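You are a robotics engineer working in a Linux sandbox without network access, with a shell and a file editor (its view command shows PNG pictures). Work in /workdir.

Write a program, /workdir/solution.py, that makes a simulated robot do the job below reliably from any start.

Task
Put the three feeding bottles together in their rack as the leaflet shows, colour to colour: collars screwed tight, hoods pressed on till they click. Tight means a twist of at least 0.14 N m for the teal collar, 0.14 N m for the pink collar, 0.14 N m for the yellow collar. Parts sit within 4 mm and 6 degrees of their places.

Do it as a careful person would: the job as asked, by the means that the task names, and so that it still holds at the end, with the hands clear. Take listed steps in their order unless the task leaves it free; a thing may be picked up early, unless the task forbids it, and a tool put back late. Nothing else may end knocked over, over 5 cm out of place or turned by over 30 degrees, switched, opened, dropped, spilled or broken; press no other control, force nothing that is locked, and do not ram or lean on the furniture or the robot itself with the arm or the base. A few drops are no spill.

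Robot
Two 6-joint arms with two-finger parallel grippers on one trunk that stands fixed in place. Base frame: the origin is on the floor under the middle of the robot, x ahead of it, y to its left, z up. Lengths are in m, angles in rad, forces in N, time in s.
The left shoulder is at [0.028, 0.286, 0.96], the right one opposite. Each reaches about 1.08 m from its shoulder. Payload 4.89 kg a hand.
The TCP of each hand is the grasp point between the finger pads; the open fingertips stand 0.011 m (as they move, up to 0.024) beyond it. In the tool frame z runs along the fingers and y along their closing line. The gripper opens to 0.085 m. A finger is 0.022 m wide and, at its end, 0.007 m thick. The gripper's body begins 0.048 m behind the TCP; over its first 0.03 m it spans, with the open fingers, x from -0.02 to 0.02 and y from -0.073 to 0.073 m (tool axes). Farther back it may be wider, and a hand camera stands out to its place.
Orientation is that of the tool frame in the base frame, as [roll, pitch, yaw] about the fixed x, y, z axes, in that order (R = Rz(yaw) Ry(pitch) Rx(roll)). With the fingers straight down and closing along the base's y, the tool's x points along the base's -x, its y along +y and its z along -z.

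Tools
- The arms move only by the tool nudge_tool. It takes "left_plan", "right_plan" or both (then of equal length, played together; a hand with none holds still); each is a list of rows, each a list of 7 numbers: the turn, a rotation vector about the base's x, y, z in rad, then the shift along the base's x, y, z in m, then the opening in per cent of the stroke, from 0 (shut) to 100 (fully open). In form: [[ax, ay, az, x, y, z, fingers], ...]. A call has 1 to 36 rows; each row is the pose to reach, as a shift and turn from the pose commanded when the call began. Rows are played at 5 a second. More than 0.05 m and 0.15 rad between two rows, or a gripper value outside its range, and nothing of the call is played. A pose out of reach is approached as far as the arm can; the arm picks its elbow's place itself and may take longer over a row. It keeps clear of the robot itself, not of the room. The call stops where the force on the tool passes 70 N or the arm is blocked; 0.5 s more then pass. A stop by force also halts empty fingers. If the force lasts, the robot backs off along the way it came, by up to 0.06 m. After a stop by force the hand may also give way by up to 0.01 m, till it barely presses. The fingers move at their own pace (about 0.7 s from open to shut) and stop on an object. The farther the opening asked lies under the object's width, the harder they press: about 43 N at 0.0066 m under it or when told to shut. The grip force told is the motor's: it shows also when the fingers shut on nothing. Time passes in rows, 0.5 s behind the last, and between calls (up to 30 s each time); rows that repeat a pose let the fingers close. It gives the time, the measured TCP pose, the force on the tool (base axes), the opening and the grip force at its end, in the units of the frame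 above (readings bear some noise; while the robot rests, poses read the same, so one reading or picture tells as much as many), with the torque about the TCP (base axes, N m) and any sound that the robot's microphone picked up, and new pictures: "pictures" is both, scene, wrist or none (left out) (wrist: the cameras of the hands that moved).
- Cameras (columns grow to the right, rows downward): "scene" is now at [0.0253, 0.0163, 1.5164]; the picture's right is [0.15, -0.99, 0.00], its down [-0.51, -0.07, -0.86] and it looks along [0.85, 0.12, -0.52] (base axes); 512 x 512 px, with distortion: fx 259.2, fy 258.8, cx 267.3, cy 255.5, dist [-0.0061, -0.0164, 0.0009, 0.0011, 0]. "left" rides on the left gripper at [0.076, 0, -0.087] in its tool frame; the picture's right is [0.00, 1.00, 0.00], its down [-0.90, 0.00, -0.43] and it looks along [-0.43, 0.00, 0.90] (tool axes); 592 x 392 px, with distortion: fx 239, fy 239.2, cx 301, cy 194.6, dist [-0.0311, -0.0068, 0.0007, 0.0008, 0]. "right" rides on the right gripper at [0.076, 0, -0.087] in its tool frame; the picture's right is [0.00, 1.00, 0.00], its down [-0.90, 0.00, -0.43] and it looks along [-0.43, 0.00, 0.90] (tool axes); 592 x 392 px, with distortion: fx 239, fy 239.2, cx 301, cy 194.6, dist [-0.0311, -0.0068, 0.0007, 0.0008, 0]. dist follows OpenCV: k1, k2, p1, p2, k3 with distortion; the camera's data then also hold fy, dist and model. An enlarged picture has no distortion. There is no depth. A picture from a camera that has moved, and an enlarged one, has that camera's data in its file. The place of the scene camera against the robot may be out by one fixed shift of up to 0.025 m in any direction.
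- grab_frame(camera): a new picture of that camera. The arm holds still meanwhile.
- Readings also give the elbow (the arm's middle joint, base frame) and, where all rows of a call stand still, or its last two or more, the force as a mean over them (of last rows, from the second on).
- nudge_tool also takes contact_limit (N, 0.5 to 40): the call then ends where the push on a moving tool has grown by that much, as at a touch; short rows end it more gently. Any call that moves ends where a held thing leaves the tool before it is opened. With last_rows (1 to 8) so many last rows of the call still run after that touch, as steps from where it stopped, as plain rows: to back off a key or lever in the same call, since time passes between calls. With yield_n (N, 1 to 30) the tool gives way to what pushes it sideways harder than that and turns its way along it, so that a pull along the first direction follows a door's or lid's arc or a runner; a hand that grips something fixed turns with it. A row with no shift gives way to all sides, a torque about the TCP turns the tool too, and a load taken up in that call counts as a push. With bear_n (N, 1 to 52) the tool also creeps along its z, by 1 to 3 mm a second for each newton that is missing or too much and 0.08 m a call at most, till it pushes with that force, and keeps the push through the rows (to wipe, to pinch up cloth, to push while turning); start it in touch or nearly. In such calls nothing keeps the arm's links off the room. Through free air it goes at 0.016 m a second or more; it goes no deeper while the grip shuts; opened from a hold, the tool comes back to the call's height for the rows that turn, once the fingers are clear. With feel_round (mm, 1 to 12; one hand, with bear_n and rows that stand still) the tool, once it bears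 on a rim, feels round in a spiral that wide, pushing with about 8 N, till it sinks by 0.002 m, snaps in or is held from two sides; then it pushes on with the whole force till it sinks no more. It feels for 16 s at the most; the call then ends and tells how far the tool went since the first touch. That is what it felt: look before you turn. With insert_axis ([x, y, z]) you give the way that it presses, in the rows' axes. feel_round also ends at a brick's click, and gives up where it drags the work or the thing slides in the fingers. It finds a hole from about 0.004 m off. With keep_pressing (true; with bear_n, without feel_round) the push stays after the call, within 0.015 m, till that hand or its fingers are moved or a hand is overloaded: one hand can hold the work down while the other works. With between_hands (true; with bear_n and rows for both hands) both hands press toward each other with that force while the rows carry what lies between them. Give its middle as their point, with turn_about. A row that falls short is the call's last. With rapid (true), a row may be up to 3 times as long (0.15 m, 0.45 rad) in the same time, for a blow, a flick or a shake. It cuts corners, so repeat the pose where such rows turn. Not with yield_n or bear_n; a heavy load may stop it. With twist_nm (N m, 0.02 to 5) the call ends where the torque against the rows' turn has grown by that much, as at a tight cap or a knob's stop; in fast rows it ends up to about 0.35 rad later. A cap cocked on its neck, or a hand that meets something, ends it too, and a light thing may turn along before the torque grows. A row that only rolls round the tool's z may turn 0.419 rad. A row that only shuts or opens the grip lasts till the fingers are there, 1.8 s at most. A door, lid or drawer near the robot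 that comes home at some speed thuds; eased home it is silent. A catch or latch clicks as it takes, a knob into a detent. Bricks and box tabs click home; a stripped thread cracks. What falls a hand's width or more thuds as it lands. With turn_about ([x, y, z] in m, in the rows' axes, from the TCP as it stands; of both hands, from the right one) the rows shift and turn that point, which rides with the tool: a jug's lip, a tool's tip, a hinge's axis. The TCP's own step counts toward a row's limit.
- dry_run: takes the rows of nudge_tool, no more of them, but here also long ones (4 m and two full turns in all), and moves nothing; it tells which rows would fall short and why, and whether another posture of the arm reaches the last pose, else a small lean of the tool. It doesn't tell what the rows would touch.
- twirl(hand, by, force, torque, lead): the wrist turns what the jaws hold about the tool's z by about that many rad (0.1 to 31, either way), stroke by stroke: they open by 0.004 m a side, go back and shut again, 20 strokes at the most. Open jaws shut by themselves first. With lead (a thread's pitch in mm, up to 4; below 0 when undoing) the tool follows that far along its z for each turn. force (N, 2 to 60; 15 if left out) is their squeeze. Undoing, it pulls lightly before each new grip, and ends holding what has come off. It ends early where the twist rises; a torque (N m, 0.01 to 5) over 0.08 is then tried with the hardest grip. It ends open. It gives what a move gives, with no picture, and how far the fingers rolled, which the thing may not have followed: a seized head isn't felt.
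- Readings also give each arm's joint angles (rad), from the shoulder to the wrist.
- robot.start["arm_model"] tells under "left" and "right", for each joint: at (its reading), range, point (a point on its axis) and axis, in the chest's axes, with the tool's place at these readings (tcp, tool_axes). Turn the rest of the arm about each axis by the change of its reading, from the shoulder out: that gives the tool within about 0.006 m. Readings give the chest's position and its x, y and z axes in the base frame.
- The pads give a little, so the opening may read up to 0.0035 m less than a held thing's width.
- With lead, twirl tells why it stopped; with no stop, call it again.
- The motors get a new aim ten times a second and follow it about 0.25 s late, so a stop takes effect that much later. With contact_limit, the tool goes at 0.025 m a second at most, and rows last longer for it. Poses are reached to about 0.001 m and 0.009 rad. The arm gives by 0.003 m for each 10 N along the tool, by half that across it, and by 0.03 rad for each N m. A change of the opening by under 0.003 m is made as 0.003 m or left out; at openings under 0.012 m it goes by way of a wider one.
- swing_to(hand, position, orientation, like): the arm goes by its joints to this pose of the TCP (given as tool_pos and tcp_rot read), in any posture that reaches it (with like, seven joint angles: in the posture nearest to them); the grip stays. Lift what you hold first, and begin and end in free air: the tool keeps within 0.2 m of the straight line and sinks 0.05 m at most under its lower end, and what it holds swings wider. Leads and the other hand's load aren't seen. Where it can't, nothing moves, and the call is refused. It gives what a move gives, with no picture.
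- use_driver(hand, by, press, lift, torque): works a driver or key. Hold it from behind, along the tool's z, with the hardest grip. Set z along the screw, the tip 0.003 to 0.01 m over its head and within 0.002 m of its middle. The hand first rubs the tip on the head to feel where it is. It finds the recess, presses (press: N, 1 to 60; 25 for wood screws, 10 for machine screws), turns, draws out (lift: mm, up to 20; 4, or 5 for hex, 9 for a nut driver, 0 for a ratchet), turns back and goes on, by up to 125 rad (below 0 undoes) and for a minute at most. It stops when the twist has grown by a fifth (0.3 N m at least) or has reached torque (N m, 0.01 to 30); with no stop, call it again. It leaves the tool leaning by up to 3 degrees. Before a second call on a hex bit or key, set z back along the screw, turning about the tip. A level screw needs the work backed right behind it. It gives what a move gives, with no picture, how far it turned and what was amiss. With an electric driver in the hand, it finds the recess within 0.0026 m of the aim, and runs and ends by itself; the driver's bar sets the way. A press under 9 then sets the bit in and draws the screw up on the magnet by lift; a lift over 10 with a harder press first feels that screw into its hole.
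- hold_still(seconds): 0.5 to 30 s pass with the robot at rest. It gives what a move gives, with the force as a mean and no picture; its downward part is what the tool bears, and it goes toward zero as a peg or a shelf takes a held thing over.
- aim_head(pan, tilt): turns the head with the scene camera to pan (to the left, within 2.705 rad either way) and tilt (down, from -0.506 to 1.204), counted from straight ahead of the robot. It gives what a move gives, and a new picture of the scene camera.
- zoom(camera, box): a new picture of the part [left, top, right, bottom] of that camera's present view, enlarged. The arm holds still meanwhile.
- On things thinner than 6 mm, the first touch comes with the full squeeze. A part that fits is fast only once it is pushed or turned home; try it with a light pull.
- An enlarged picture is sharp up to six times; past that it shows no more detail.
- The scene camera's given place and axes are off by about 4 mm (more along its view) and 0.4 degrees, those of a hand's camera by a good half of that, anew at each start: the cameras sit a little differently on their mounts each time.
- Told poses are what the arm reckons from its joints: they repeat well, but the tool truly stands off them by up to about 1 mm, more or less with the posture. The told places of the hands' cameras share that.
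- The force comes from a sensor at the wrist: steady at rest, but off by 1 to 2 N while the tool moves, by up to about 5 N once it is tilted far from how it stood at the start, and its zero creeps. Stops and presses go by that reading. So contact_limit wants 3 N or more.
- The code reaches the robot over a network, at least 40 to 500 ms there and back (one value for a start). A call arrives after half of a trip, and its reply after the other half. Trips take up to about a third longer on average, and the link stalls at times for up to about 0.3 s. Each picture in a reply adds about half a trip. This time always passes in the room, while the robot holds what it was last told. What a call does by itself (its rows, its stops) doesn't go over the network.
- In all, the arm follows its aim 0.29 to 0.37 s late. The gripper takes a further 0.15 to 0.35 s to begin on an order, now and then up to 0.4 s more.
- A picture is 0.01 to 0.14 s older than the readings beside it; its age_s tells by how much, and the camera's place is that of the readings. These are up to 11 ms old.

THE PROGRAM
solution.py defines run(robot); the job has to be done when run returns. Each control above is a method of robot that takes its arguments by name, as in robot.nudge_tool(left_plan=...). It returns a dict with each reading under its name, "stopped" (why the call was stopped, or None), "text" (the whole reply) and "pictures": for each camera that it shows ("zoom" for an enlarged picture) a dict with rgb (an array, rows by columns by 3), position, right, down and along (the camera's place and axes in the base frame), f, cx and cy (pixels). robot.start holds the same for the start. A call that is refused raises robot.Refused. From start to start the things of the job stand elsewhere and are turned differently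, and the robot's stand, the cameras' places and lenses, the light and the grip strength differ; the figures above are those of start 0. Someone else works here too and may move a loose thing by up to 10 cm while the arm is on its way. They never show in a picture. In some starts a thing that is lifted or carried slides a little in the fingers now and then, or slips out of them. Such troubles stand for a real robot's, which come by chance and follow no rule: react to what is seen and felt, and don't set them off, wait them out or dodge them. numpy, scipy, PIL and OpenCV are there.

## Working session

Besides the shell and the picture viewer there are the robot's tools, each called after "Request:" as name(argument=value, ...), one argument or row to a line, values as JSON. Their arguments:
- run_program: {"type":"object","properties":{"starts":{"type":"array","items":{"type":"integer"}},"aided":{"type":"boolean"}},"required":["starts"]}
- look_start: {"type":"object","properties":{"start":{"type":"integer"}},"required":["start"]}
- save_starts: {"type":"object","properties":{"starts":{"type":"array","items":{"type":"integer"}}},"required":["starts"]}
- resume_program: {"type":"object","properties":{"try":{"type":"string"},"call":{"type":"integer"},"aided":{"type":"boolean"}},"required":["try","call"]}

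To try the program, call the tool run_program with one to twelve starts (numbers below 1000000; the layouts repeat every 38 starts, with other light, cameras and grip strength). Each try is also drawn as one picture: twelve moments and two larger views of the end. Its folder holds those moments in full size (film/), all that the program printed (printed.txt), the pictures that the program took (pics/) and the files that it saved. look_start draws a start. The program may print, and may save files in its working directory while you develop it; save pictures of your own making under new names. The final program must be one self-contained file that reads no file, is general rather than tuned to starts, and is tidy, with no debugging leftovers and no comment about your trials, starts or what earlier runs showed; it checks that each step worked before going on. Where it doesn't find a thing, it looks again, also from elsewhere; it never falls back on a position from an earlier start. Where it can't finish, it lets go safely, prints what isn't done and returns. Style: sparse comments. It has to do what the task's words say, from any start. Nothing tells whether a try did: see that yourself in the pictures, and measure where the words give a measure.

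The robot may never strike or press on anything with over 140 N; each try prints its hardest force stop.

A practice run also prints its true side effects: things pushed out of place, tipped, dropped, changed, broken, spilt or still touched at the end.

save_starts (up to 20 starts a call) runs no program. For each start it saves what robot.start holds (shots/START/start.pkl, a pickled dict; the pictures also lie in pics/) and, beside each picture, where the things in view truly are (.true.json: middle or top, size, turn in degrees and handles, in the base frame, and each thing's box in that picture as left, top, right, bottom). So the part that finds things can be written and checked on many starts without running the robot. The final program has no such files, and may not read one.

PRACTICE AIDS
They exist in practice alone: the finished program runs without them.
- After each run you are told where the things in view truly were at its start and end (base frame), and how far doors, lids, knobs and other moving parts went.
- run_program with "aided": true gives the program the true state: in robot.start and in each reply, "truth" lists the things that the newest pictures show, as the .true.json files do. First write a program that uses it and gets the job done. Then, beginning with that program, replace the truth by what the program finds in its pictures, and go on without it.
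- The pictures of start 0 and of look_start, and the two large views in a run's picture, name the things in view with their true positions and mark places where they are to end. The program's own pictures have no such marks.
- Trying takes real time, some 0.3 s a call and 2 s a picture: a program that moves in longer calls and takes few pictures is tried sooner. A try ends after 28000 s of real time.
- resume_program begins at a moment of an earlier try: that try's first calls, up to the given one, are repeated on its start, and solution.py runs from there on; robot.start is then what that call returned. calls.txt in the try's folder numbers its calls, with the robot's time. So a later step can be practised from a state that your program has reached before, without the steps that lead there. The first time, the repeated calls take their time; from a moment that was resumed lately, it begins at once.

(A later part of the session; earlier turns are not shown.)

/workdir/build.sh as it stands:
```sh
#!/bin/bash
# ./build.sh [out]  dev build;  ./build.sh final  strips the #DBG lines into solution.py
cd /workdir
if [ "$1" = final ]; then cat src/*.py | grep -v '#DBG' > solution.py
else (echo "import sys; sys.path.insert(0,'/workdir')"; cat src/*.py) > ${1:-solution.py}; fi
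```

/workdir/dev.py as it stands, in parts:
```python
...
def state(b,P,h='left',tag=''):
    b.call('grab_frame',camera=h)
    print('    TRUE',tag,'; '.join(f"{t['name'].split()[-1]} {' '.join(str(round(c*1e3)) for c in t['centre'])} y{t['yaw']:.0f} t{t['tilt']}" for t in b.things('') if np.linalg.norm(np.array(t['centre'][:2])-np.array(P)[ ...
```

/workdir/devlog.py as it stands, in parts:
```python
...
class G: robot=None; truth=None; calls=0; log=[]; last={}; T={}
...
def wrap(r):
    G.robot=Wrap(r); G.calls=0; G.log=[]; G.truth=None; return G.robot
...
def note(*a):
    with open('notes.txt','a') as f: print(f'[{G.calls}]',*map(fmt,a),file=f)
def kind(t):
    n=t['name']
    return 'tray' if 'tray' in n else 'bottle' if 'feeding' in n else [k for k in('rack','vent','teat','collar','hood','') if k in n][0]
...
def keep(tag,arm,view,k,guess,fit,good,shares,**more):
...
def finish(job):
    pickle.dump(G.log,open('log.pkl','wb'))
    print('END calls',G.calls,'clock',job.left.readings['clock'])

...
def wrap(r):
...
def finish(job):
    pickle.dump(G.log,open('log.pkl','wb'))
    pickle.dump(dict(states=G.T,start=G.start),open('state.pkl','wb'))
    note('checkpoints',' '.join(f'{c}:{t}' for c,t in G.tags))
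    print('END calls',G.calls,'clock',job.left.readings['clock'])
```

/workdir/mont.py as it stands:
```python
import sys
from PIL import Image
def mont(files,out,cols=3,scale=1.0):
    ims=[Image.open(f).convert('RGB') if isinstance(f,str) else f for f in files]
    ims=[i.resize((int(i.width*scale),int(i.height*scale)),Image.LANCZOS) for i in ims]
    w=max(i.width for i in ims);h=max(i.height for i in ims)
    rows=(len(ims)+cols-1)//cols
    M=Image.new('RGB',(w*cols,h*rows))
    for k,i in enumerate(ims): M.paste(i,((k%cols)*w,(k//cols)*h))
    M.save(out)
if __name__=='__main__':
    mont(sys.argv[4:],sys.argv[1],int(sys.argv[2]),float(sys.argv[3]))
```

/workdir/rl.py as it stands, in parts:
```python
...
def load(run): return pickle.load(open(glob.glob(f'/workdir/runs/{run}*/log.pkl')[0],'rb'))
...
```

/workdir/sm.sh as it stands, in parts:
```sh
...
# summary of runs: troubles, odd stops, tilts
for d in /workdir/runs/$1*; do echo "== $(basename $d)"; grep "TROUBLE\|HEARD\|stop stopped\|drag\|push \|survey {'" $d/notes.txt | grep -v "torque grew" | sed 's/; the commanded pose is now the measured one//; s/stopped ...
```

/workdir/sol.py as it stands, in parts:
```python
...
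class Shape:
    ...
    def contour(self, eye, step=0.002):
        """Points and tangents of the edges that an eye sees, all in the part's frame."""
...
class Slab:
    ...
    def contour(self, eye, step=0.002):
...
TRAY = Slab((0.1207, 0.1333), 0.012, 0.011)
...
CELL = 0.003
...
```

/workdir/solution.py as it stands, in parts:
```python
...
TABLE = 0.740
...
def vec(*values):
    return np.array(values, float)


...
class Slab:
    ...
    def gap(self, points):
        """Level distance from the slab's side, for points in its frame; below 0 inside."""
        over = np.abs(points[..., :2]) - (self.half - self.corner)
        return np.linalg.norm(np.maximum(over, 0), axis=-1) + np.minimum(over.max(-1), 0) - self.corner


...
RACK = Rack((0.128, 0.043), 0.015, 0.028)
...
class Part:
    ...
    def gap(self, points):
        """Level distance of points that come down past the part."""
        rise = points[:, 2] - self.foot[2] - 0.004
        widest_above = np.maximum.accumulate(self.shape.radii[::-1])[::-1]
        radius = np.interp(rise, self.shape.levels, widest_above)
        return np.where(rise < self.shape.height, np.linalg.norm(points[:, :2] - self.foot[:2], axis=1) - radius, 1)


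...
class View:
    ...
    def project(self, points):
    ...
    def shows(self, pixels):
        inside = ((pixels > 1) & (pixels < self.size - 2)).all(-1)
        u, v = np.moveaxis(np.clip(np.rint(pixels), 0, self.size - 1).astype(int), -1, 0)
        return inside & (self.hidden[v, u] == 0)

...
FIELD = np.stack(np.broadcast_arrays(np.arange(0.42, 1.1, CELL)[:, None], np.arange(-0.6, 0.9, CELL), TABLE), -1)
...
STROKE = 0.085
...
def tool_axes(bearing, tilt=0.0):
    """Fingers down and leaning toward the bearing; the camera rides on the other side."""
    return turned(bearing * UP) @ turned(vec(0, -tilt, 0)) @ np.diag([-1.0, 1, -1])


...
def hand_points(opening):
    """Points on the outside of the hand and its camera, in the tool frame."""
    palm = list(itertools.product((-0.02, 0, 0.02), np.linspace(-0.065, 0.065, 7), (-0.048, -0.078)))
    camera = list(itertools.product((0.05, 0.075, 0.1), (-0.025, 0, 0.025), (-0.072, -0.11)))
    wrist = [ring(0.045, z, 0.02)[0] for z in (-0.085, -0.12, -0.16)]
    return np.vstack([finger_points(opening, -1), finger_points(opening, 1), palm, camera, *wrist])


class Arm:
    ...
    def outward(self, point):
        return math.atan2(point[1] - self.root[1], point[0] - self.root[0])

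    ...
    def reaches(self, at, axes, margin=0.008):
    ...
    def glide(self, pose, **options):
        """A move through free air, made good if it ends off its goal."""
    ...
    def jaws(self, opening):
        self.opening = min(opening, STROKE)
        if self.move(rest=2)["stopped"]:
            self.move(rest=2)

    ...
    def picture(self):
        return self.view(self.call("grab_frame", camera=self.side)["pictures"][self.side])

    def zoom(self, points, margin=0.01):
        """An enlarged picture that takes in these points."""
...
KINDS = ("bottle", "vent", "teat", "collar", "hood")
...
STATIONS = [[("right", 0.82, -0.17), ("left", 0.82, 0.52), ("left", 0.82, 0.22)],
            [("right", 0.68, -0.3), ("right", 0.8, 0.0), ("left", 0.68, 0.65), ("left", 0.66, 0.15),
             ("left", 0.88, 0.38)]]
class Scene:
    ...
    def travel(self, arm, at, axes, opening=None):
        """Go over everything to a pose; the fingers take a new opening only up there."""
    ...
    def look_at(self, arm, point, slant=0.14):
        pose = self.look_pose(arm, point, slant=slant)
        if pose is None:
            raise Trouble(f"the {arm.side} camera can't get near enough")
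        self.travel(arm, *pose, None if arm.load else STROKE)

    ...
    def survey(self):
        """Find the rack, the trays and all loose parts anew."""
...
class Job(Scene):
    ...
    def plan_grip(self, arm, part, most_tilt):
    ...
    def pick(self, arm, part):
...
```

```bash
cd /workdir && for r in 019_start5 022_start2 022_start6 023_start2 023_start8; do echo == $r; grep -B2 -A2 "stop .*left the tool" runs/$r/notes.txt | sed 's/; the commanded pose is now the measured one//' | cut -c1-170 | head -12; done
```

```text
== 019_start5
[173] lower vent short 0.4 L p=845.5 342.9 870.0 F=0.3 -0.4 4.5 Tz=0.02 w=20.8 g=21
[177] inspect L teat ok [691.9  47.8 743.6] s0.95 v1.00 lean0 a1.00 err -0.1 -0.2 -0.4 t0
[181] stop stopped in row 2 (left hand): the held thing left the tool L p=691.5 47.7 796.9 F=0.6 -0.2 0.7 Tz=0.01 w=13.2 g=0
[181] grip teat gap 73 tilt 0.0 L p=691.5 47.7 796.9 F=0.6 -0.2 0.7 Tz=0.01 w=13.2 g=0
[184] inspect L vent ok [765.7 191.6 820.7] s0.96 v1.00 lean0 b1.00 err -0.3 -0.4 0.2 t0
== 022_start2
[419] survey {} 2 True
[421] inspect L collar ok [866.4  64.9 834. ] s0.93 v1.00 lean0 t1.00 err -0.6 -0.1 1.0 t0
[425] stop stopped in row 2 (left hand): the held thing left the tool L p=867.0 64.8 877.0 F=0.0 -1.1 0.6 Tz=0.02 w=40.3 g=1
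[427] TROUBLE teal collar the fingers missed the collar's ledge
[427] checkpoints 54:bt 74:bp 94:by 114:vt 134:vp 154:vy 174:tt 194:tp 234:ty 274:ct
== 022_start6
[347] survey {} 2 True
[349] inspect L collar ok [901.2 248.5 833.8] s0.91 v1.00 lean0 t1.00 err 0.2 0.5 -0.2 t0
[353] stop stopped in row 1 (left hand): the held thing left the tool L p=900.6 248.4 878.0 F=-0.4 0.5 1.7 Tz=0.00 w=40.3 g=1
[355] TROUBLE teal collar the fingers missed the collar's ledge
[359] tray [861. -61. 740.] 0.0 0.78 0.77 1.0
--
[371] survey {} 2 True
[373] inspect L collar ok [901.9 249.  834.1] s0.92 v1.00 lean0 t1.00 err -0.1 1.0 0.1 t0
[377] stop stopped in row 2 (left hand): the held thing left the tool L p=902.3 248.9 878.1 F=0.8 -0.2 1.5 Tz=-0.01 w=39.2 g=1
[379] TROUBLE teal collar the fingers missed the collar's ledge
[383] tray [860. -60. 740.] 0.0 0.78 0.82 1.0
== 023_start2
[239] inspect R teat ok [ 810.5 -290.1  744.8] s0.93 v1.00 lean0 a1.00 err 0.5 -0.1 0.8 t0
[241] inspect R teat ok [ 810.7 -290.2  744.8] s0.81 v1.00 lean0 a0.89 err 0.7 -0.2 0.8 t0
[242] stop stopped in row 2 (right hand): the held thing left the tool R p=810.7 -290.0 771.5 F=0.1 0.0 -0.4 Tz=0.01 w=37.9 g=0
[243] grip teat gap 14 tilt 0.0 R p=810.7 -289.8 771.6 F=-0.1 0.0 0.0 Tz=0.02 w=28.3 g=4
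[246] held R teat ok [ 810.7 -290.1  901. ] s0.75 v0.66 lean1  err 1.1 0.0 1.0 t0
--
[419] stroke 15 twist 0.17 gone 2.19 z0 870.4 L p=784.4 85.8 869.7 F=2.0 0.1 16.0 Tz=0.19 w=47.5 g=41
[424] stroke 15 twist 0.22 gone 2.19 z0 870.7 L p=784.5 86.4 870.3 F=1.0 0.5 13.8 Tz=0.21 w=47.5 g=40
[428] stop stopped in row 2 (left hand): the held thing left the tool L p=784.1 85.4 875.8 F=0.5 -0.9 1.0 Tz=0.02 w=37.7 g=4
[430] TROUBLE pink collar the fingers missed the collar's ledge
[434] tray [ 887. -206.  740.] 0.0 0.85 0.87 0.97
== 023_start8
[177] inspect L teat ok [760.7  80.3 743.9] s0.95 v1.00 lean0 a1.00 err 0.7 0.3 -0.1 t0
[179] inspect L teat ok [760.6  80.5 744.4] s0.87 v1.00 lean0 a0.89 err 0.6 0.5 0.4 t0
[180] stop stopped in row 2 (left hand): the held thing left the tool L p=760.2 80.3 771.6 F=0.0 0.3 0.4 Tz=0.00 w=30.8 g=6
[181] grip teat gap 12 tilt 0.0 L p=760.2 80.4 771.5 F=-0.2 0.1 0.3 Tz=0.01 w=28.9 g=3
[185] inspect L vent ok [892.8 362.7 820.5] s0.96 v1.00 lean0 b1.00 err -0.2 -0.3 -0.0 t0
--
[201] inspect L teat ok [760.4  -4.6 744.5] s0.85 v0.97 lean0 a0.89 err 0.4 0.4 0.5 t0
[202] grip teat gap 20 tilt 0.0 L p=760.5 -5.1 771.1 F=-0.2 0.2 1.6 Tz=0.01 w=28.1 g=4
[203] stop stopped in row 6 (left hand): the held thing left the tool L p=760.3 -4.9 801.5 F=0.1 0.1 -0.2 Tz=0.01 w=28.1 g=4
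[203] TROUBLE pink teat the left arm was stopped: stopped in row 6 (left hand): the held thing left the tool
[207] tray [839.  -4. 740.] 0.0 0.8 0.74 1.0
```

```bash
cd /workdir
mkdir -p x && cat > xb.sh <<'E'
#!/bin/bash
cd /workdir; ./build.sh; cat $1 >> solution.py
E
chmod +x xb.sh
cat > x/drop.py <<'E'

def run(robot):
    import devlog, pickle
    robot = devlog.wrap(robot)
    job = Job(robot); G = devlog.G
    rng = np.random.default_rng(int(robot.start["left_tool_pos"][0] * 1e5))
    try:
        job.survey()
        arm = job.left
        parts = [p for p in job.loose if job.plan_grip(arm, p, 0.0)]
        rng.shuffle(parts)
        count = {}
        spots = []
        for part in parts:
            if count.get(part.kind, 0) >= 2: continue
            count[part.kind] = count.get(part.kind, 0) + 1
            try:
                job.pick(arm, part)
            except Trouble as t:
                note("skip", t); continue
            room = np.minimum(job.room, RACK.gap((FIELD - job.rack.foot) @ job.rack.axes))
            for s in spots: room = np.minimum(room, np.linalg.norm((FIELD - s)[..., :2], axis=-1) - 0.05)
            way = np.linalg.norm((FIELD - arm.root)[..., :2], axis=-1)
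            merit = np.minimum(room, 0.07) - 2 * np.maximum(way - 0.88, 0) + rng.random(room.shape) * 0.001
            spot = FIELD[np.unravel_index(merit.argmax(), merit.shape)] if merit.max() > 0.045 and rng.random() < 0.6 else part.foot
            spots.append(spot)
            tilt = rng.choice([1.0, 1.3, 1.55]) * 1
            axes = tool_axes(arm.outward(spot) + rng.uniform(-0.9, 0.9), tilt)
            at = vec(spot[0], spot[1], TABLE + 0.16)
            low = (at + hand_points(0.085) @ axes.T)[:, 2].min()
            at[2] += TABLE + 0.11 - low
            if not arm.reaches(at, axes):
                axes = tool_axes(arm.outward(spot), tilt)
            # camera up: roll the hand half round first
            try:
                job.travel(arm, vec(spot[0], spot[1], TABLE + 0.24), tool_axes(arm.outward(spot)))
                arm.glide((at, axes))
                arm.load = None
                arm.jaws(0.085)
                arm.glide((vec(spot[0] - 0.05, spot[1], TABLE + 0.31), tool_axes(0)))
            except Trouble as t:
                note("trouble", t); arm.load = None; arm.jaws(0.085)
            arm.picture()
            note("dropped", part.kind, np.round(spot, 3), round(tilt, 2), [(t['centre'], t['tilt'], t['yaw'], t['size']) for t in G.truth if devlog.kind(t) == part.kind and t['tilt'] > 3])
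        seen = {}
        for side, x, y in STATIONS[0] + STATIONS[1][2:]:
            a = getattr(job, side)
            job.travel(a, vec(x, y, TABLE + 0.31), tool_axes(0, 0.15 * (x > 0.85)), STROKE)
            wide = a.picture()
            keep("wide", a, wide, "none", np.zeros(3), None, True, {}, trays=[(t.foot, t.axes) for t in job.trays], rack=(job.rack.foot, job.rack.axes))
            for t in G.truth:
                if devlog.kind(t) in KINDS and t['tilt'] > 3:
                    seen[tuple(np.round(t['centre'], 2))] = t
                    hull = np.array(t['centre']) + np.array(list(itertools.product((-1, 1), repeat=3))) * max(t['size']) / 2
                    if wide.shows(wide.project(np.array(t['centre']))) and (x, y) in ((0.82, 0.52), (0.82, 0.22)):
                        keep("far", a, a.zoom(hull), devlog.kind(t), np.array(t['centre']), None, True, {}, thing=t)
        for t in seen.values():
            try: job.look_at(arm, np.array(t['centre']), 0.3)
            except Trouble: continue
            hull = np.array(t['centre']) + np.array(list(itertools.product((-1, 1), repeat=3))) * max(t['size']) / 2
            keep("close", arm, arm.zoom(hull), devlog.kind(t), np.array(t['centre']), None, True, {}, thing=t)
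    except devlog.Enough: pass
    finally: devlog.finish(job)
E
./xb.sh x/drop.py; python3 -c "
import pickle;s=pickle.load(open('shots/13/start.pkl','rb'));m=s['arm_model']['left']
for k,v in m.items(): print(k,v)"
```

```text
at [-0.18954, 0.24435, 0.0, 1.56172, 1.80781, 1.57289, -0.19059]
range [[-2.96706, 2.96706], [-1.65806, 1.95477], [0.0, 0.0], [0.03491, 2.86234], [-1.15192, 4.76475], [-2.96706, 2.96706], [-3.05433, 3.05433]]
point [[0.06, 0.42, 0.0], [0.086, 0.2845, 0.0], [0.086, 0.2845, 0.0], [0.1623, 0.4325, 0.4124], [0.5367, 0.5043, 0.321], [0.5606, 0.3796, 0.321], [0.6589, 0.3987, 0.2212]]
axis [[0.0, 0.0, -1.0], [-0.1885, 0.9821, 0.0], [0.0, 0.0, 0.0], [-0.1885, 0.9821, 0.0], [0.1885, -0.9821, 0.0], [0.9821, 0.1885, 0.0018], [-0.0014, -0.0023, 1.0]]
slides [False, False, False, False, False, False, False]
tcp [0.6591, 0.399, 0.0791]
tool_axes [[-1.0, 0.0011, -0.0014], [0.0011, 1.0, 0.0023], [0.0014, 0.0023, -1.0]]
```

Request:
run_program(
  starts=[8,11],
  aided=true,
)

```text
start 8: the program ran to its end; ended at 367 s after 207 calls; force stops 0; side effects: fb vent0 on the floor; fb collar2 on the floor; picture: runs/025_start8/film.png
truly, at the start (base frame, m): bottle rack middle [0.832, 0.306, 0.754], turned -138.0 degrees; teal feeding bottle middle [0.862, 0.615, 0.791], turned 12.0 degrees; air vent middle [0.737, 0.691, 0.76], turned 159.0 degrees; bottle teat middle [0.76, 0.08, 0.764], turned -90.0 degrees; pink feeding bottle middle [0.876, 0.514, 0.791], turned 142.0 degrees; air vent middle [0.756, 0.607, 0.76], turned -74.0 degrees; bottle teat middle [0.76, -0.005, 0.764], turned -90.0 degrees; air vent middle [0.785, 0.52, 0.76], turned -90.0 degrees; bottle teat middle [0.76, -0.09, 0.764], turned -90.0 degrees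; teal collar middle [0.84, -0.09, 0.755], turned -90.0 degrees; bottle hood middle [0.92, 0.08, 0.767], turned -90.0 degrees; pink collar middle [0.84, 0.08, 0.755], turned -90.0 degrees; bottle hood middle [0.92, -0.005, 0.767], turned -90.0 degrees; yellow collar middle [0.84, -0.005, 0.755], turned -90.0 degrees; bottle hood middle [0.92, -0.09, 0.767], turned -90.0 degrees; collar tray middle [0.84, -0.005, 0.745], turned -90.0 degrees
truly, at the end (base frame, m): bottle rack middle [0.832, 0.306, 0.754], turned -138.0 degrees; teal feeding bottle middle [0.712, 0.812, 0.767], turned -50.0 degrees; air vent middle [0.585, 0.314, 0.016], turned 91.0 degrees; bottle teat middle [0.789, 0.731, 0.77], turned 14.0 degrees; pink feeding bottle middle [0.865, 0.519, 0.771], turned 69.0 degrees; air vent middle [0.756, 0.607, 0.76], turned -74.0 degrees; bottle teat middle [0.744, 0.177, 0.752], turned -118.0 degrees; yellow feeding bottle middle [0.905, 0.69, 0.791], turned -90.0 degrees; air vent middle [0.857, 0.437, 0.756], turned -66.0 degrees; bottle teat middle [0.76, -0.09, 0.764], turned -90.0 degrees; teal collar middle [0.84, -0.09, 0.755], turned -90.0 degrees; bottle hood middle [0.92, 0.08, 0.767], turned -90.0 degrees; pink collar middle [0.811, 0.091, 0.755], turned -147.0 degrees; bottle hood middle [0.92, -0.005, 0.767], turned -90.0 degrees; yellow collar middle [0.38, -0.137, 0.011], turned -13.0 degrees; bottle hood middle [0.92, -0.09, 0.767], turned -90.0 degrees
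END calls 207 clock 366.7

start 11: the program ran to its end; ended at 348 s after 184 calls; force stops 0; side effects: none; picture: runs/025_start11/film.png
truly, at the start (base frame, m): bottle rack middle [0.769, 0.156, 0.754], turned 137.0 degrees; teal feeding bottle middle [0.866, 0.459, 0.791], turned 129.0 degrees; air vent middle [0.745, 0.529, 0.76], turned 38.0 degrees; bottle teat middle [0.729, -0.063, 0.764], turned -89.0 degrees; pink feeding bottle middle [0.855, 0.37, 0.791], turned -90.0 degrees; air vent middle [0.735, 0.455, 0.76], turned -90.0 degrees; bottle teat middle [0.731, -0.148, 0.764], turned -89.0 degrees; yellow feeding bottle middle [0.855, 0.54, 0.791], turned -90.0 degrees; air vent middle [0.735, 0.37, 0.76], turned -90.0 degrees; bottle teat middle [0.732, -0.233, 0.764], turned -89.0 degrees; teal collar middle [0.812, -0.231, 0.755], turned -89.0 degrees; bottle hood middle [0.889, -0.06, 0.767], turned -89.0 degrees; pink collar middle [0.809, -0.061, 0.755], turned -89.0 degrees; bottle hood middle [0.891, -0.145, 0.767], turned -89.0 degrees; yellow collar middle [0.811, -0.146, 0.755], turned -89.0 degrees; bottle hood middle [0.892, -0.23, 0.767], turned -89.0 degrees
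truly, at the end (base frame, m): bottle rack middle [0.769, 0.156, 0.754], turned 137.0 degrees; teal feeding bottle middle [0.647, 0.614, 0.767], turned 125.0 degrees; air vent middle [0.753, 0.495, 0.76], turned -5.0 degrees; bottle teat middle [0.793, -0.081, 0.756], turned 17.0 degrees; pink feeding bottle middle [0.847, 0.364, 0.771], turned -97.0 degrees; air vent middle [0.92, 0.307, 0.759], turned 40.0 degrees; bottle teat middle [0.646, -0.156, 0.76], turned -126.0 degrees; yellow feeding bottle middle [0.855, 0.54, 0.791], turned -90.0 degrees; air vent middle [0.735, 0.37, 0.76], turned -90.0 degrees; bottle teat middle [0.732, -0.233, 0.764], turned -89.0 degrees; teal collar middle [0.812, -0.231, 0.755], turned -89.0 degrees; bottle hood middle [0.889, -0.06, 0.767], turned -89.0 degrees; pink collar middle [0.82, -0.067, 0.771], turned -90.0 degrees; bottle hood middle [0.891, -0.145, 0.767], turned -89.0 degrees; yellow collar middle [0.811, -0.146, 0.755], turned -89.0 degrees; bottle hood middle [0.892, -0.23, 0.767], turned -89.0 degrees
END calls 184 clock 347.8
```

```bash
cd /workdir && for r in 025_start8 025_start11; do grep "dropped\|skip\|trouble" runs/$r/notes.txt | cut -c1-300; done; ./build.sh sol.py; python3 - <<'E'
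from rl import *
ims=[]
for r in ('025_start8','025_start11'):
    for e in load(r):
        if e['tag']=='close':
            t=e['thing']; im=cv2.imdecode(e['png'],1); cv2.putText(im,f"{e['kind']} t{t['tilt']} y{t['yaw']} z{t['centre'][2]}",(5,25),0,.8,(255,0,0),2); ims.append(Image.fromarray(im))
print(len(ims)); mont(ims,'v/a.png',4,.6)
E
```

```text
[65] dropped bottle [0.877 0.514 0.744] 1.0 [([0.865, 0.519, 0.771], 90, 69.0, [0.054, 0.054, 0.095])]
[80] dropped teat [0.894 0.201 0.74 ] 1.55 [([0.732, 0.167, 0.752], 116, -103.0, [0.043, 0.043, 0.04])]
[95] dropped bottle [0.735 0.834 0.74 ] 1.0 [([0.712, 0.812, 0.767], 90, -50.0, [0.054, 0.054, 0.095]), ([0.865, 0.519, 0.771], 90, 69.0, [0.054, 0.054, 0.095])]
[110] dropped collar [0.84  0.08  0.744] 1.55 [([0.811, 0.091, 0.755], 180, -147.0, [0.055, 0.055, 0.022])]
[125] dropped vent [0.747 0.39  0.74 ] 1.0 [([0.857, 0.437, 0.756], 180, -66.0, [0.043, 0.043, 0.033])]
[141] dropped teat [0.846 0.816 0.74 ] 1.0 [([0.789, 0.731, 0.77], 20, 14.0, [0.043, 0.043, 0.04]), ([0.732, 0.167, 0.752], 116, -103.0, [0.043, 0.043, 0.04])]
[156] dropped vent [0.69  0.177 0.74 ] 1.3 [([0.857, 0.437, 0.756], 180, -66.0, [0.043, 0.043, 0.033])]
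[171] dropped collar [ 0.687 -0.195  0.74 ] 1.3 [([0.811, 0.091, 0.755], 180, -147.0, [0.055, 0.055, 0.022])]
[63] dropped collar [ 0.809 -0.061  0.744] 1.55 [([0.82, -0.068, 0.772], 90, -91.0, [0.055, 0.055, 0.022])]
[78] dropped vent [0.745 0.529 0.744] 1.55 []
[93] dropped bottle [0.856 0.37  0.744] 1.3 [([0.846, 0.348, 0.77], 91, -98.0, [0.054, 0.054, 0.095])]
[108] dropped bottle [0.789 0.726 0.74 ] 1.3 [([0.647, 0.614, 0.767], 90, 125.0, [0.054, 0.054, 0.095]), ([0.846, 0.348, 0.77], 91, -98.0, [0.054, 0.054, 0.095])]
[123] dropped teat [ 0.731 -0.148  0.744] 1.55 []
[138] dropped vent [0.879 0.246 0.74 ] 1.55 [([0.92, 0.307, 0.759], 71, 40.0, [0.043, 0.043, 0.033])]
[153] dropped teat [0.705 0.057 0.74 ] 1.55 [([0.793, -0.081, 0.756], 116, 17.0, [0.043, 0.043, 0.04])]
11
```

View /workdir/v/a.png

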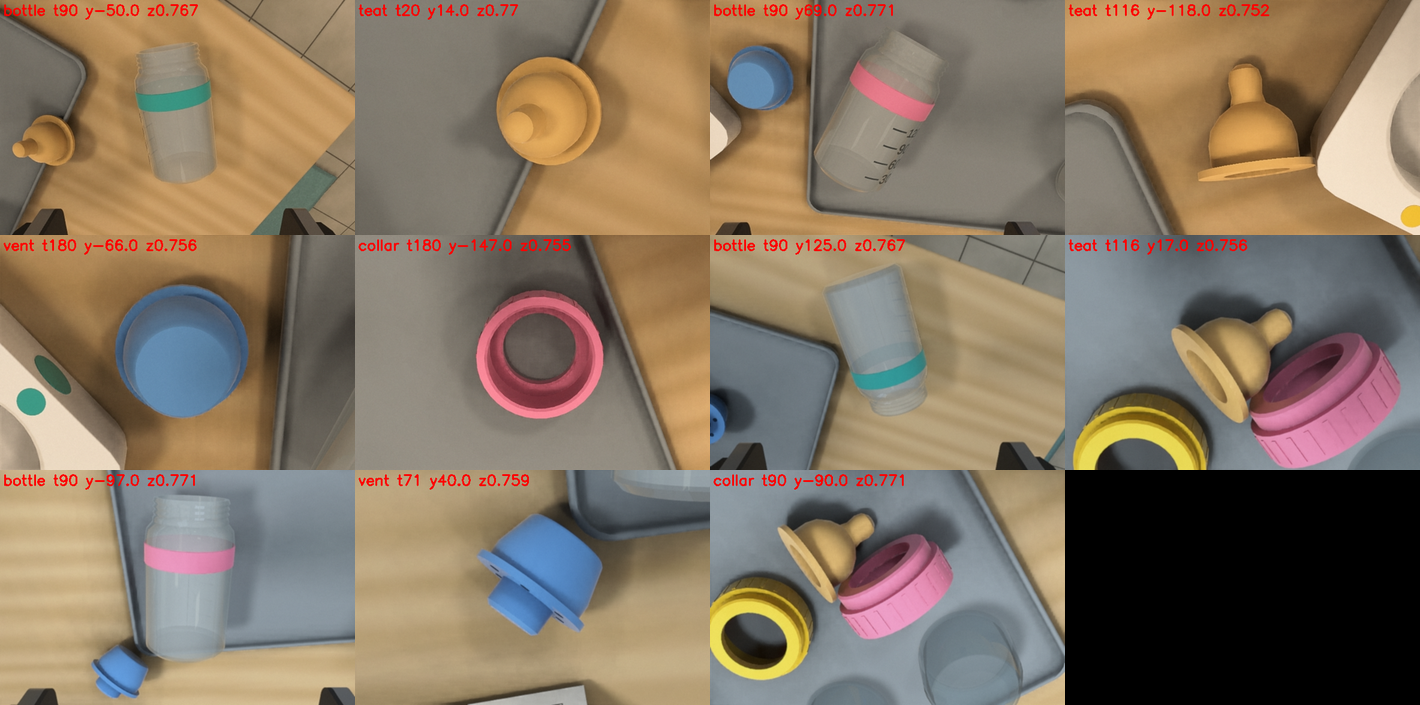

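```bash
cd /workdir && python3 - <<'E'
from rl import *
ims=[]
for r in ('024_start7','024_start8','024_start10','024_start11','024_start12','024_start13','023_start2','023_start9'):
    d=pickle.load(open(f'runs/{r}/state.pkl','rb')); st=d['states'][max(d['states'])]['job']
    room=st['room'].astype(float); im=cv2.applyColorMap(np.clip(room/.08*255,0,255).astype(np.uint8),cv2.COLORMAP_VIRIDIS)[...,::-1].copy(); im[room==0]=0
    for t,S in [(t['d'],TRAY) for t in st['trays']]+[(st['rack']['d'],RACK)]:
        p=t['foot']+S.contour(None)[0]@t['axes'].T; c=np.rint((p-FIELD[0,0])[:,:2]/CELL).astype(int); ok=(c>=0).all(1)&(c<room.shape).all(1); im[tuple(c[ok].T)]=(255,0,0)
    ims.append(Image.fromarray(im[::-1,::-1].copy()))
mont(ims,'v/a.png',3,1)
ims=[Image.fromarray(cv2.imdecode(e['png'],1)) for r in('025_start8','025_start11') for e in load(r) if e['tag']=='wide']
mont(ims,'v/b.png',3,.85)
E
```

```text
(no output)
```

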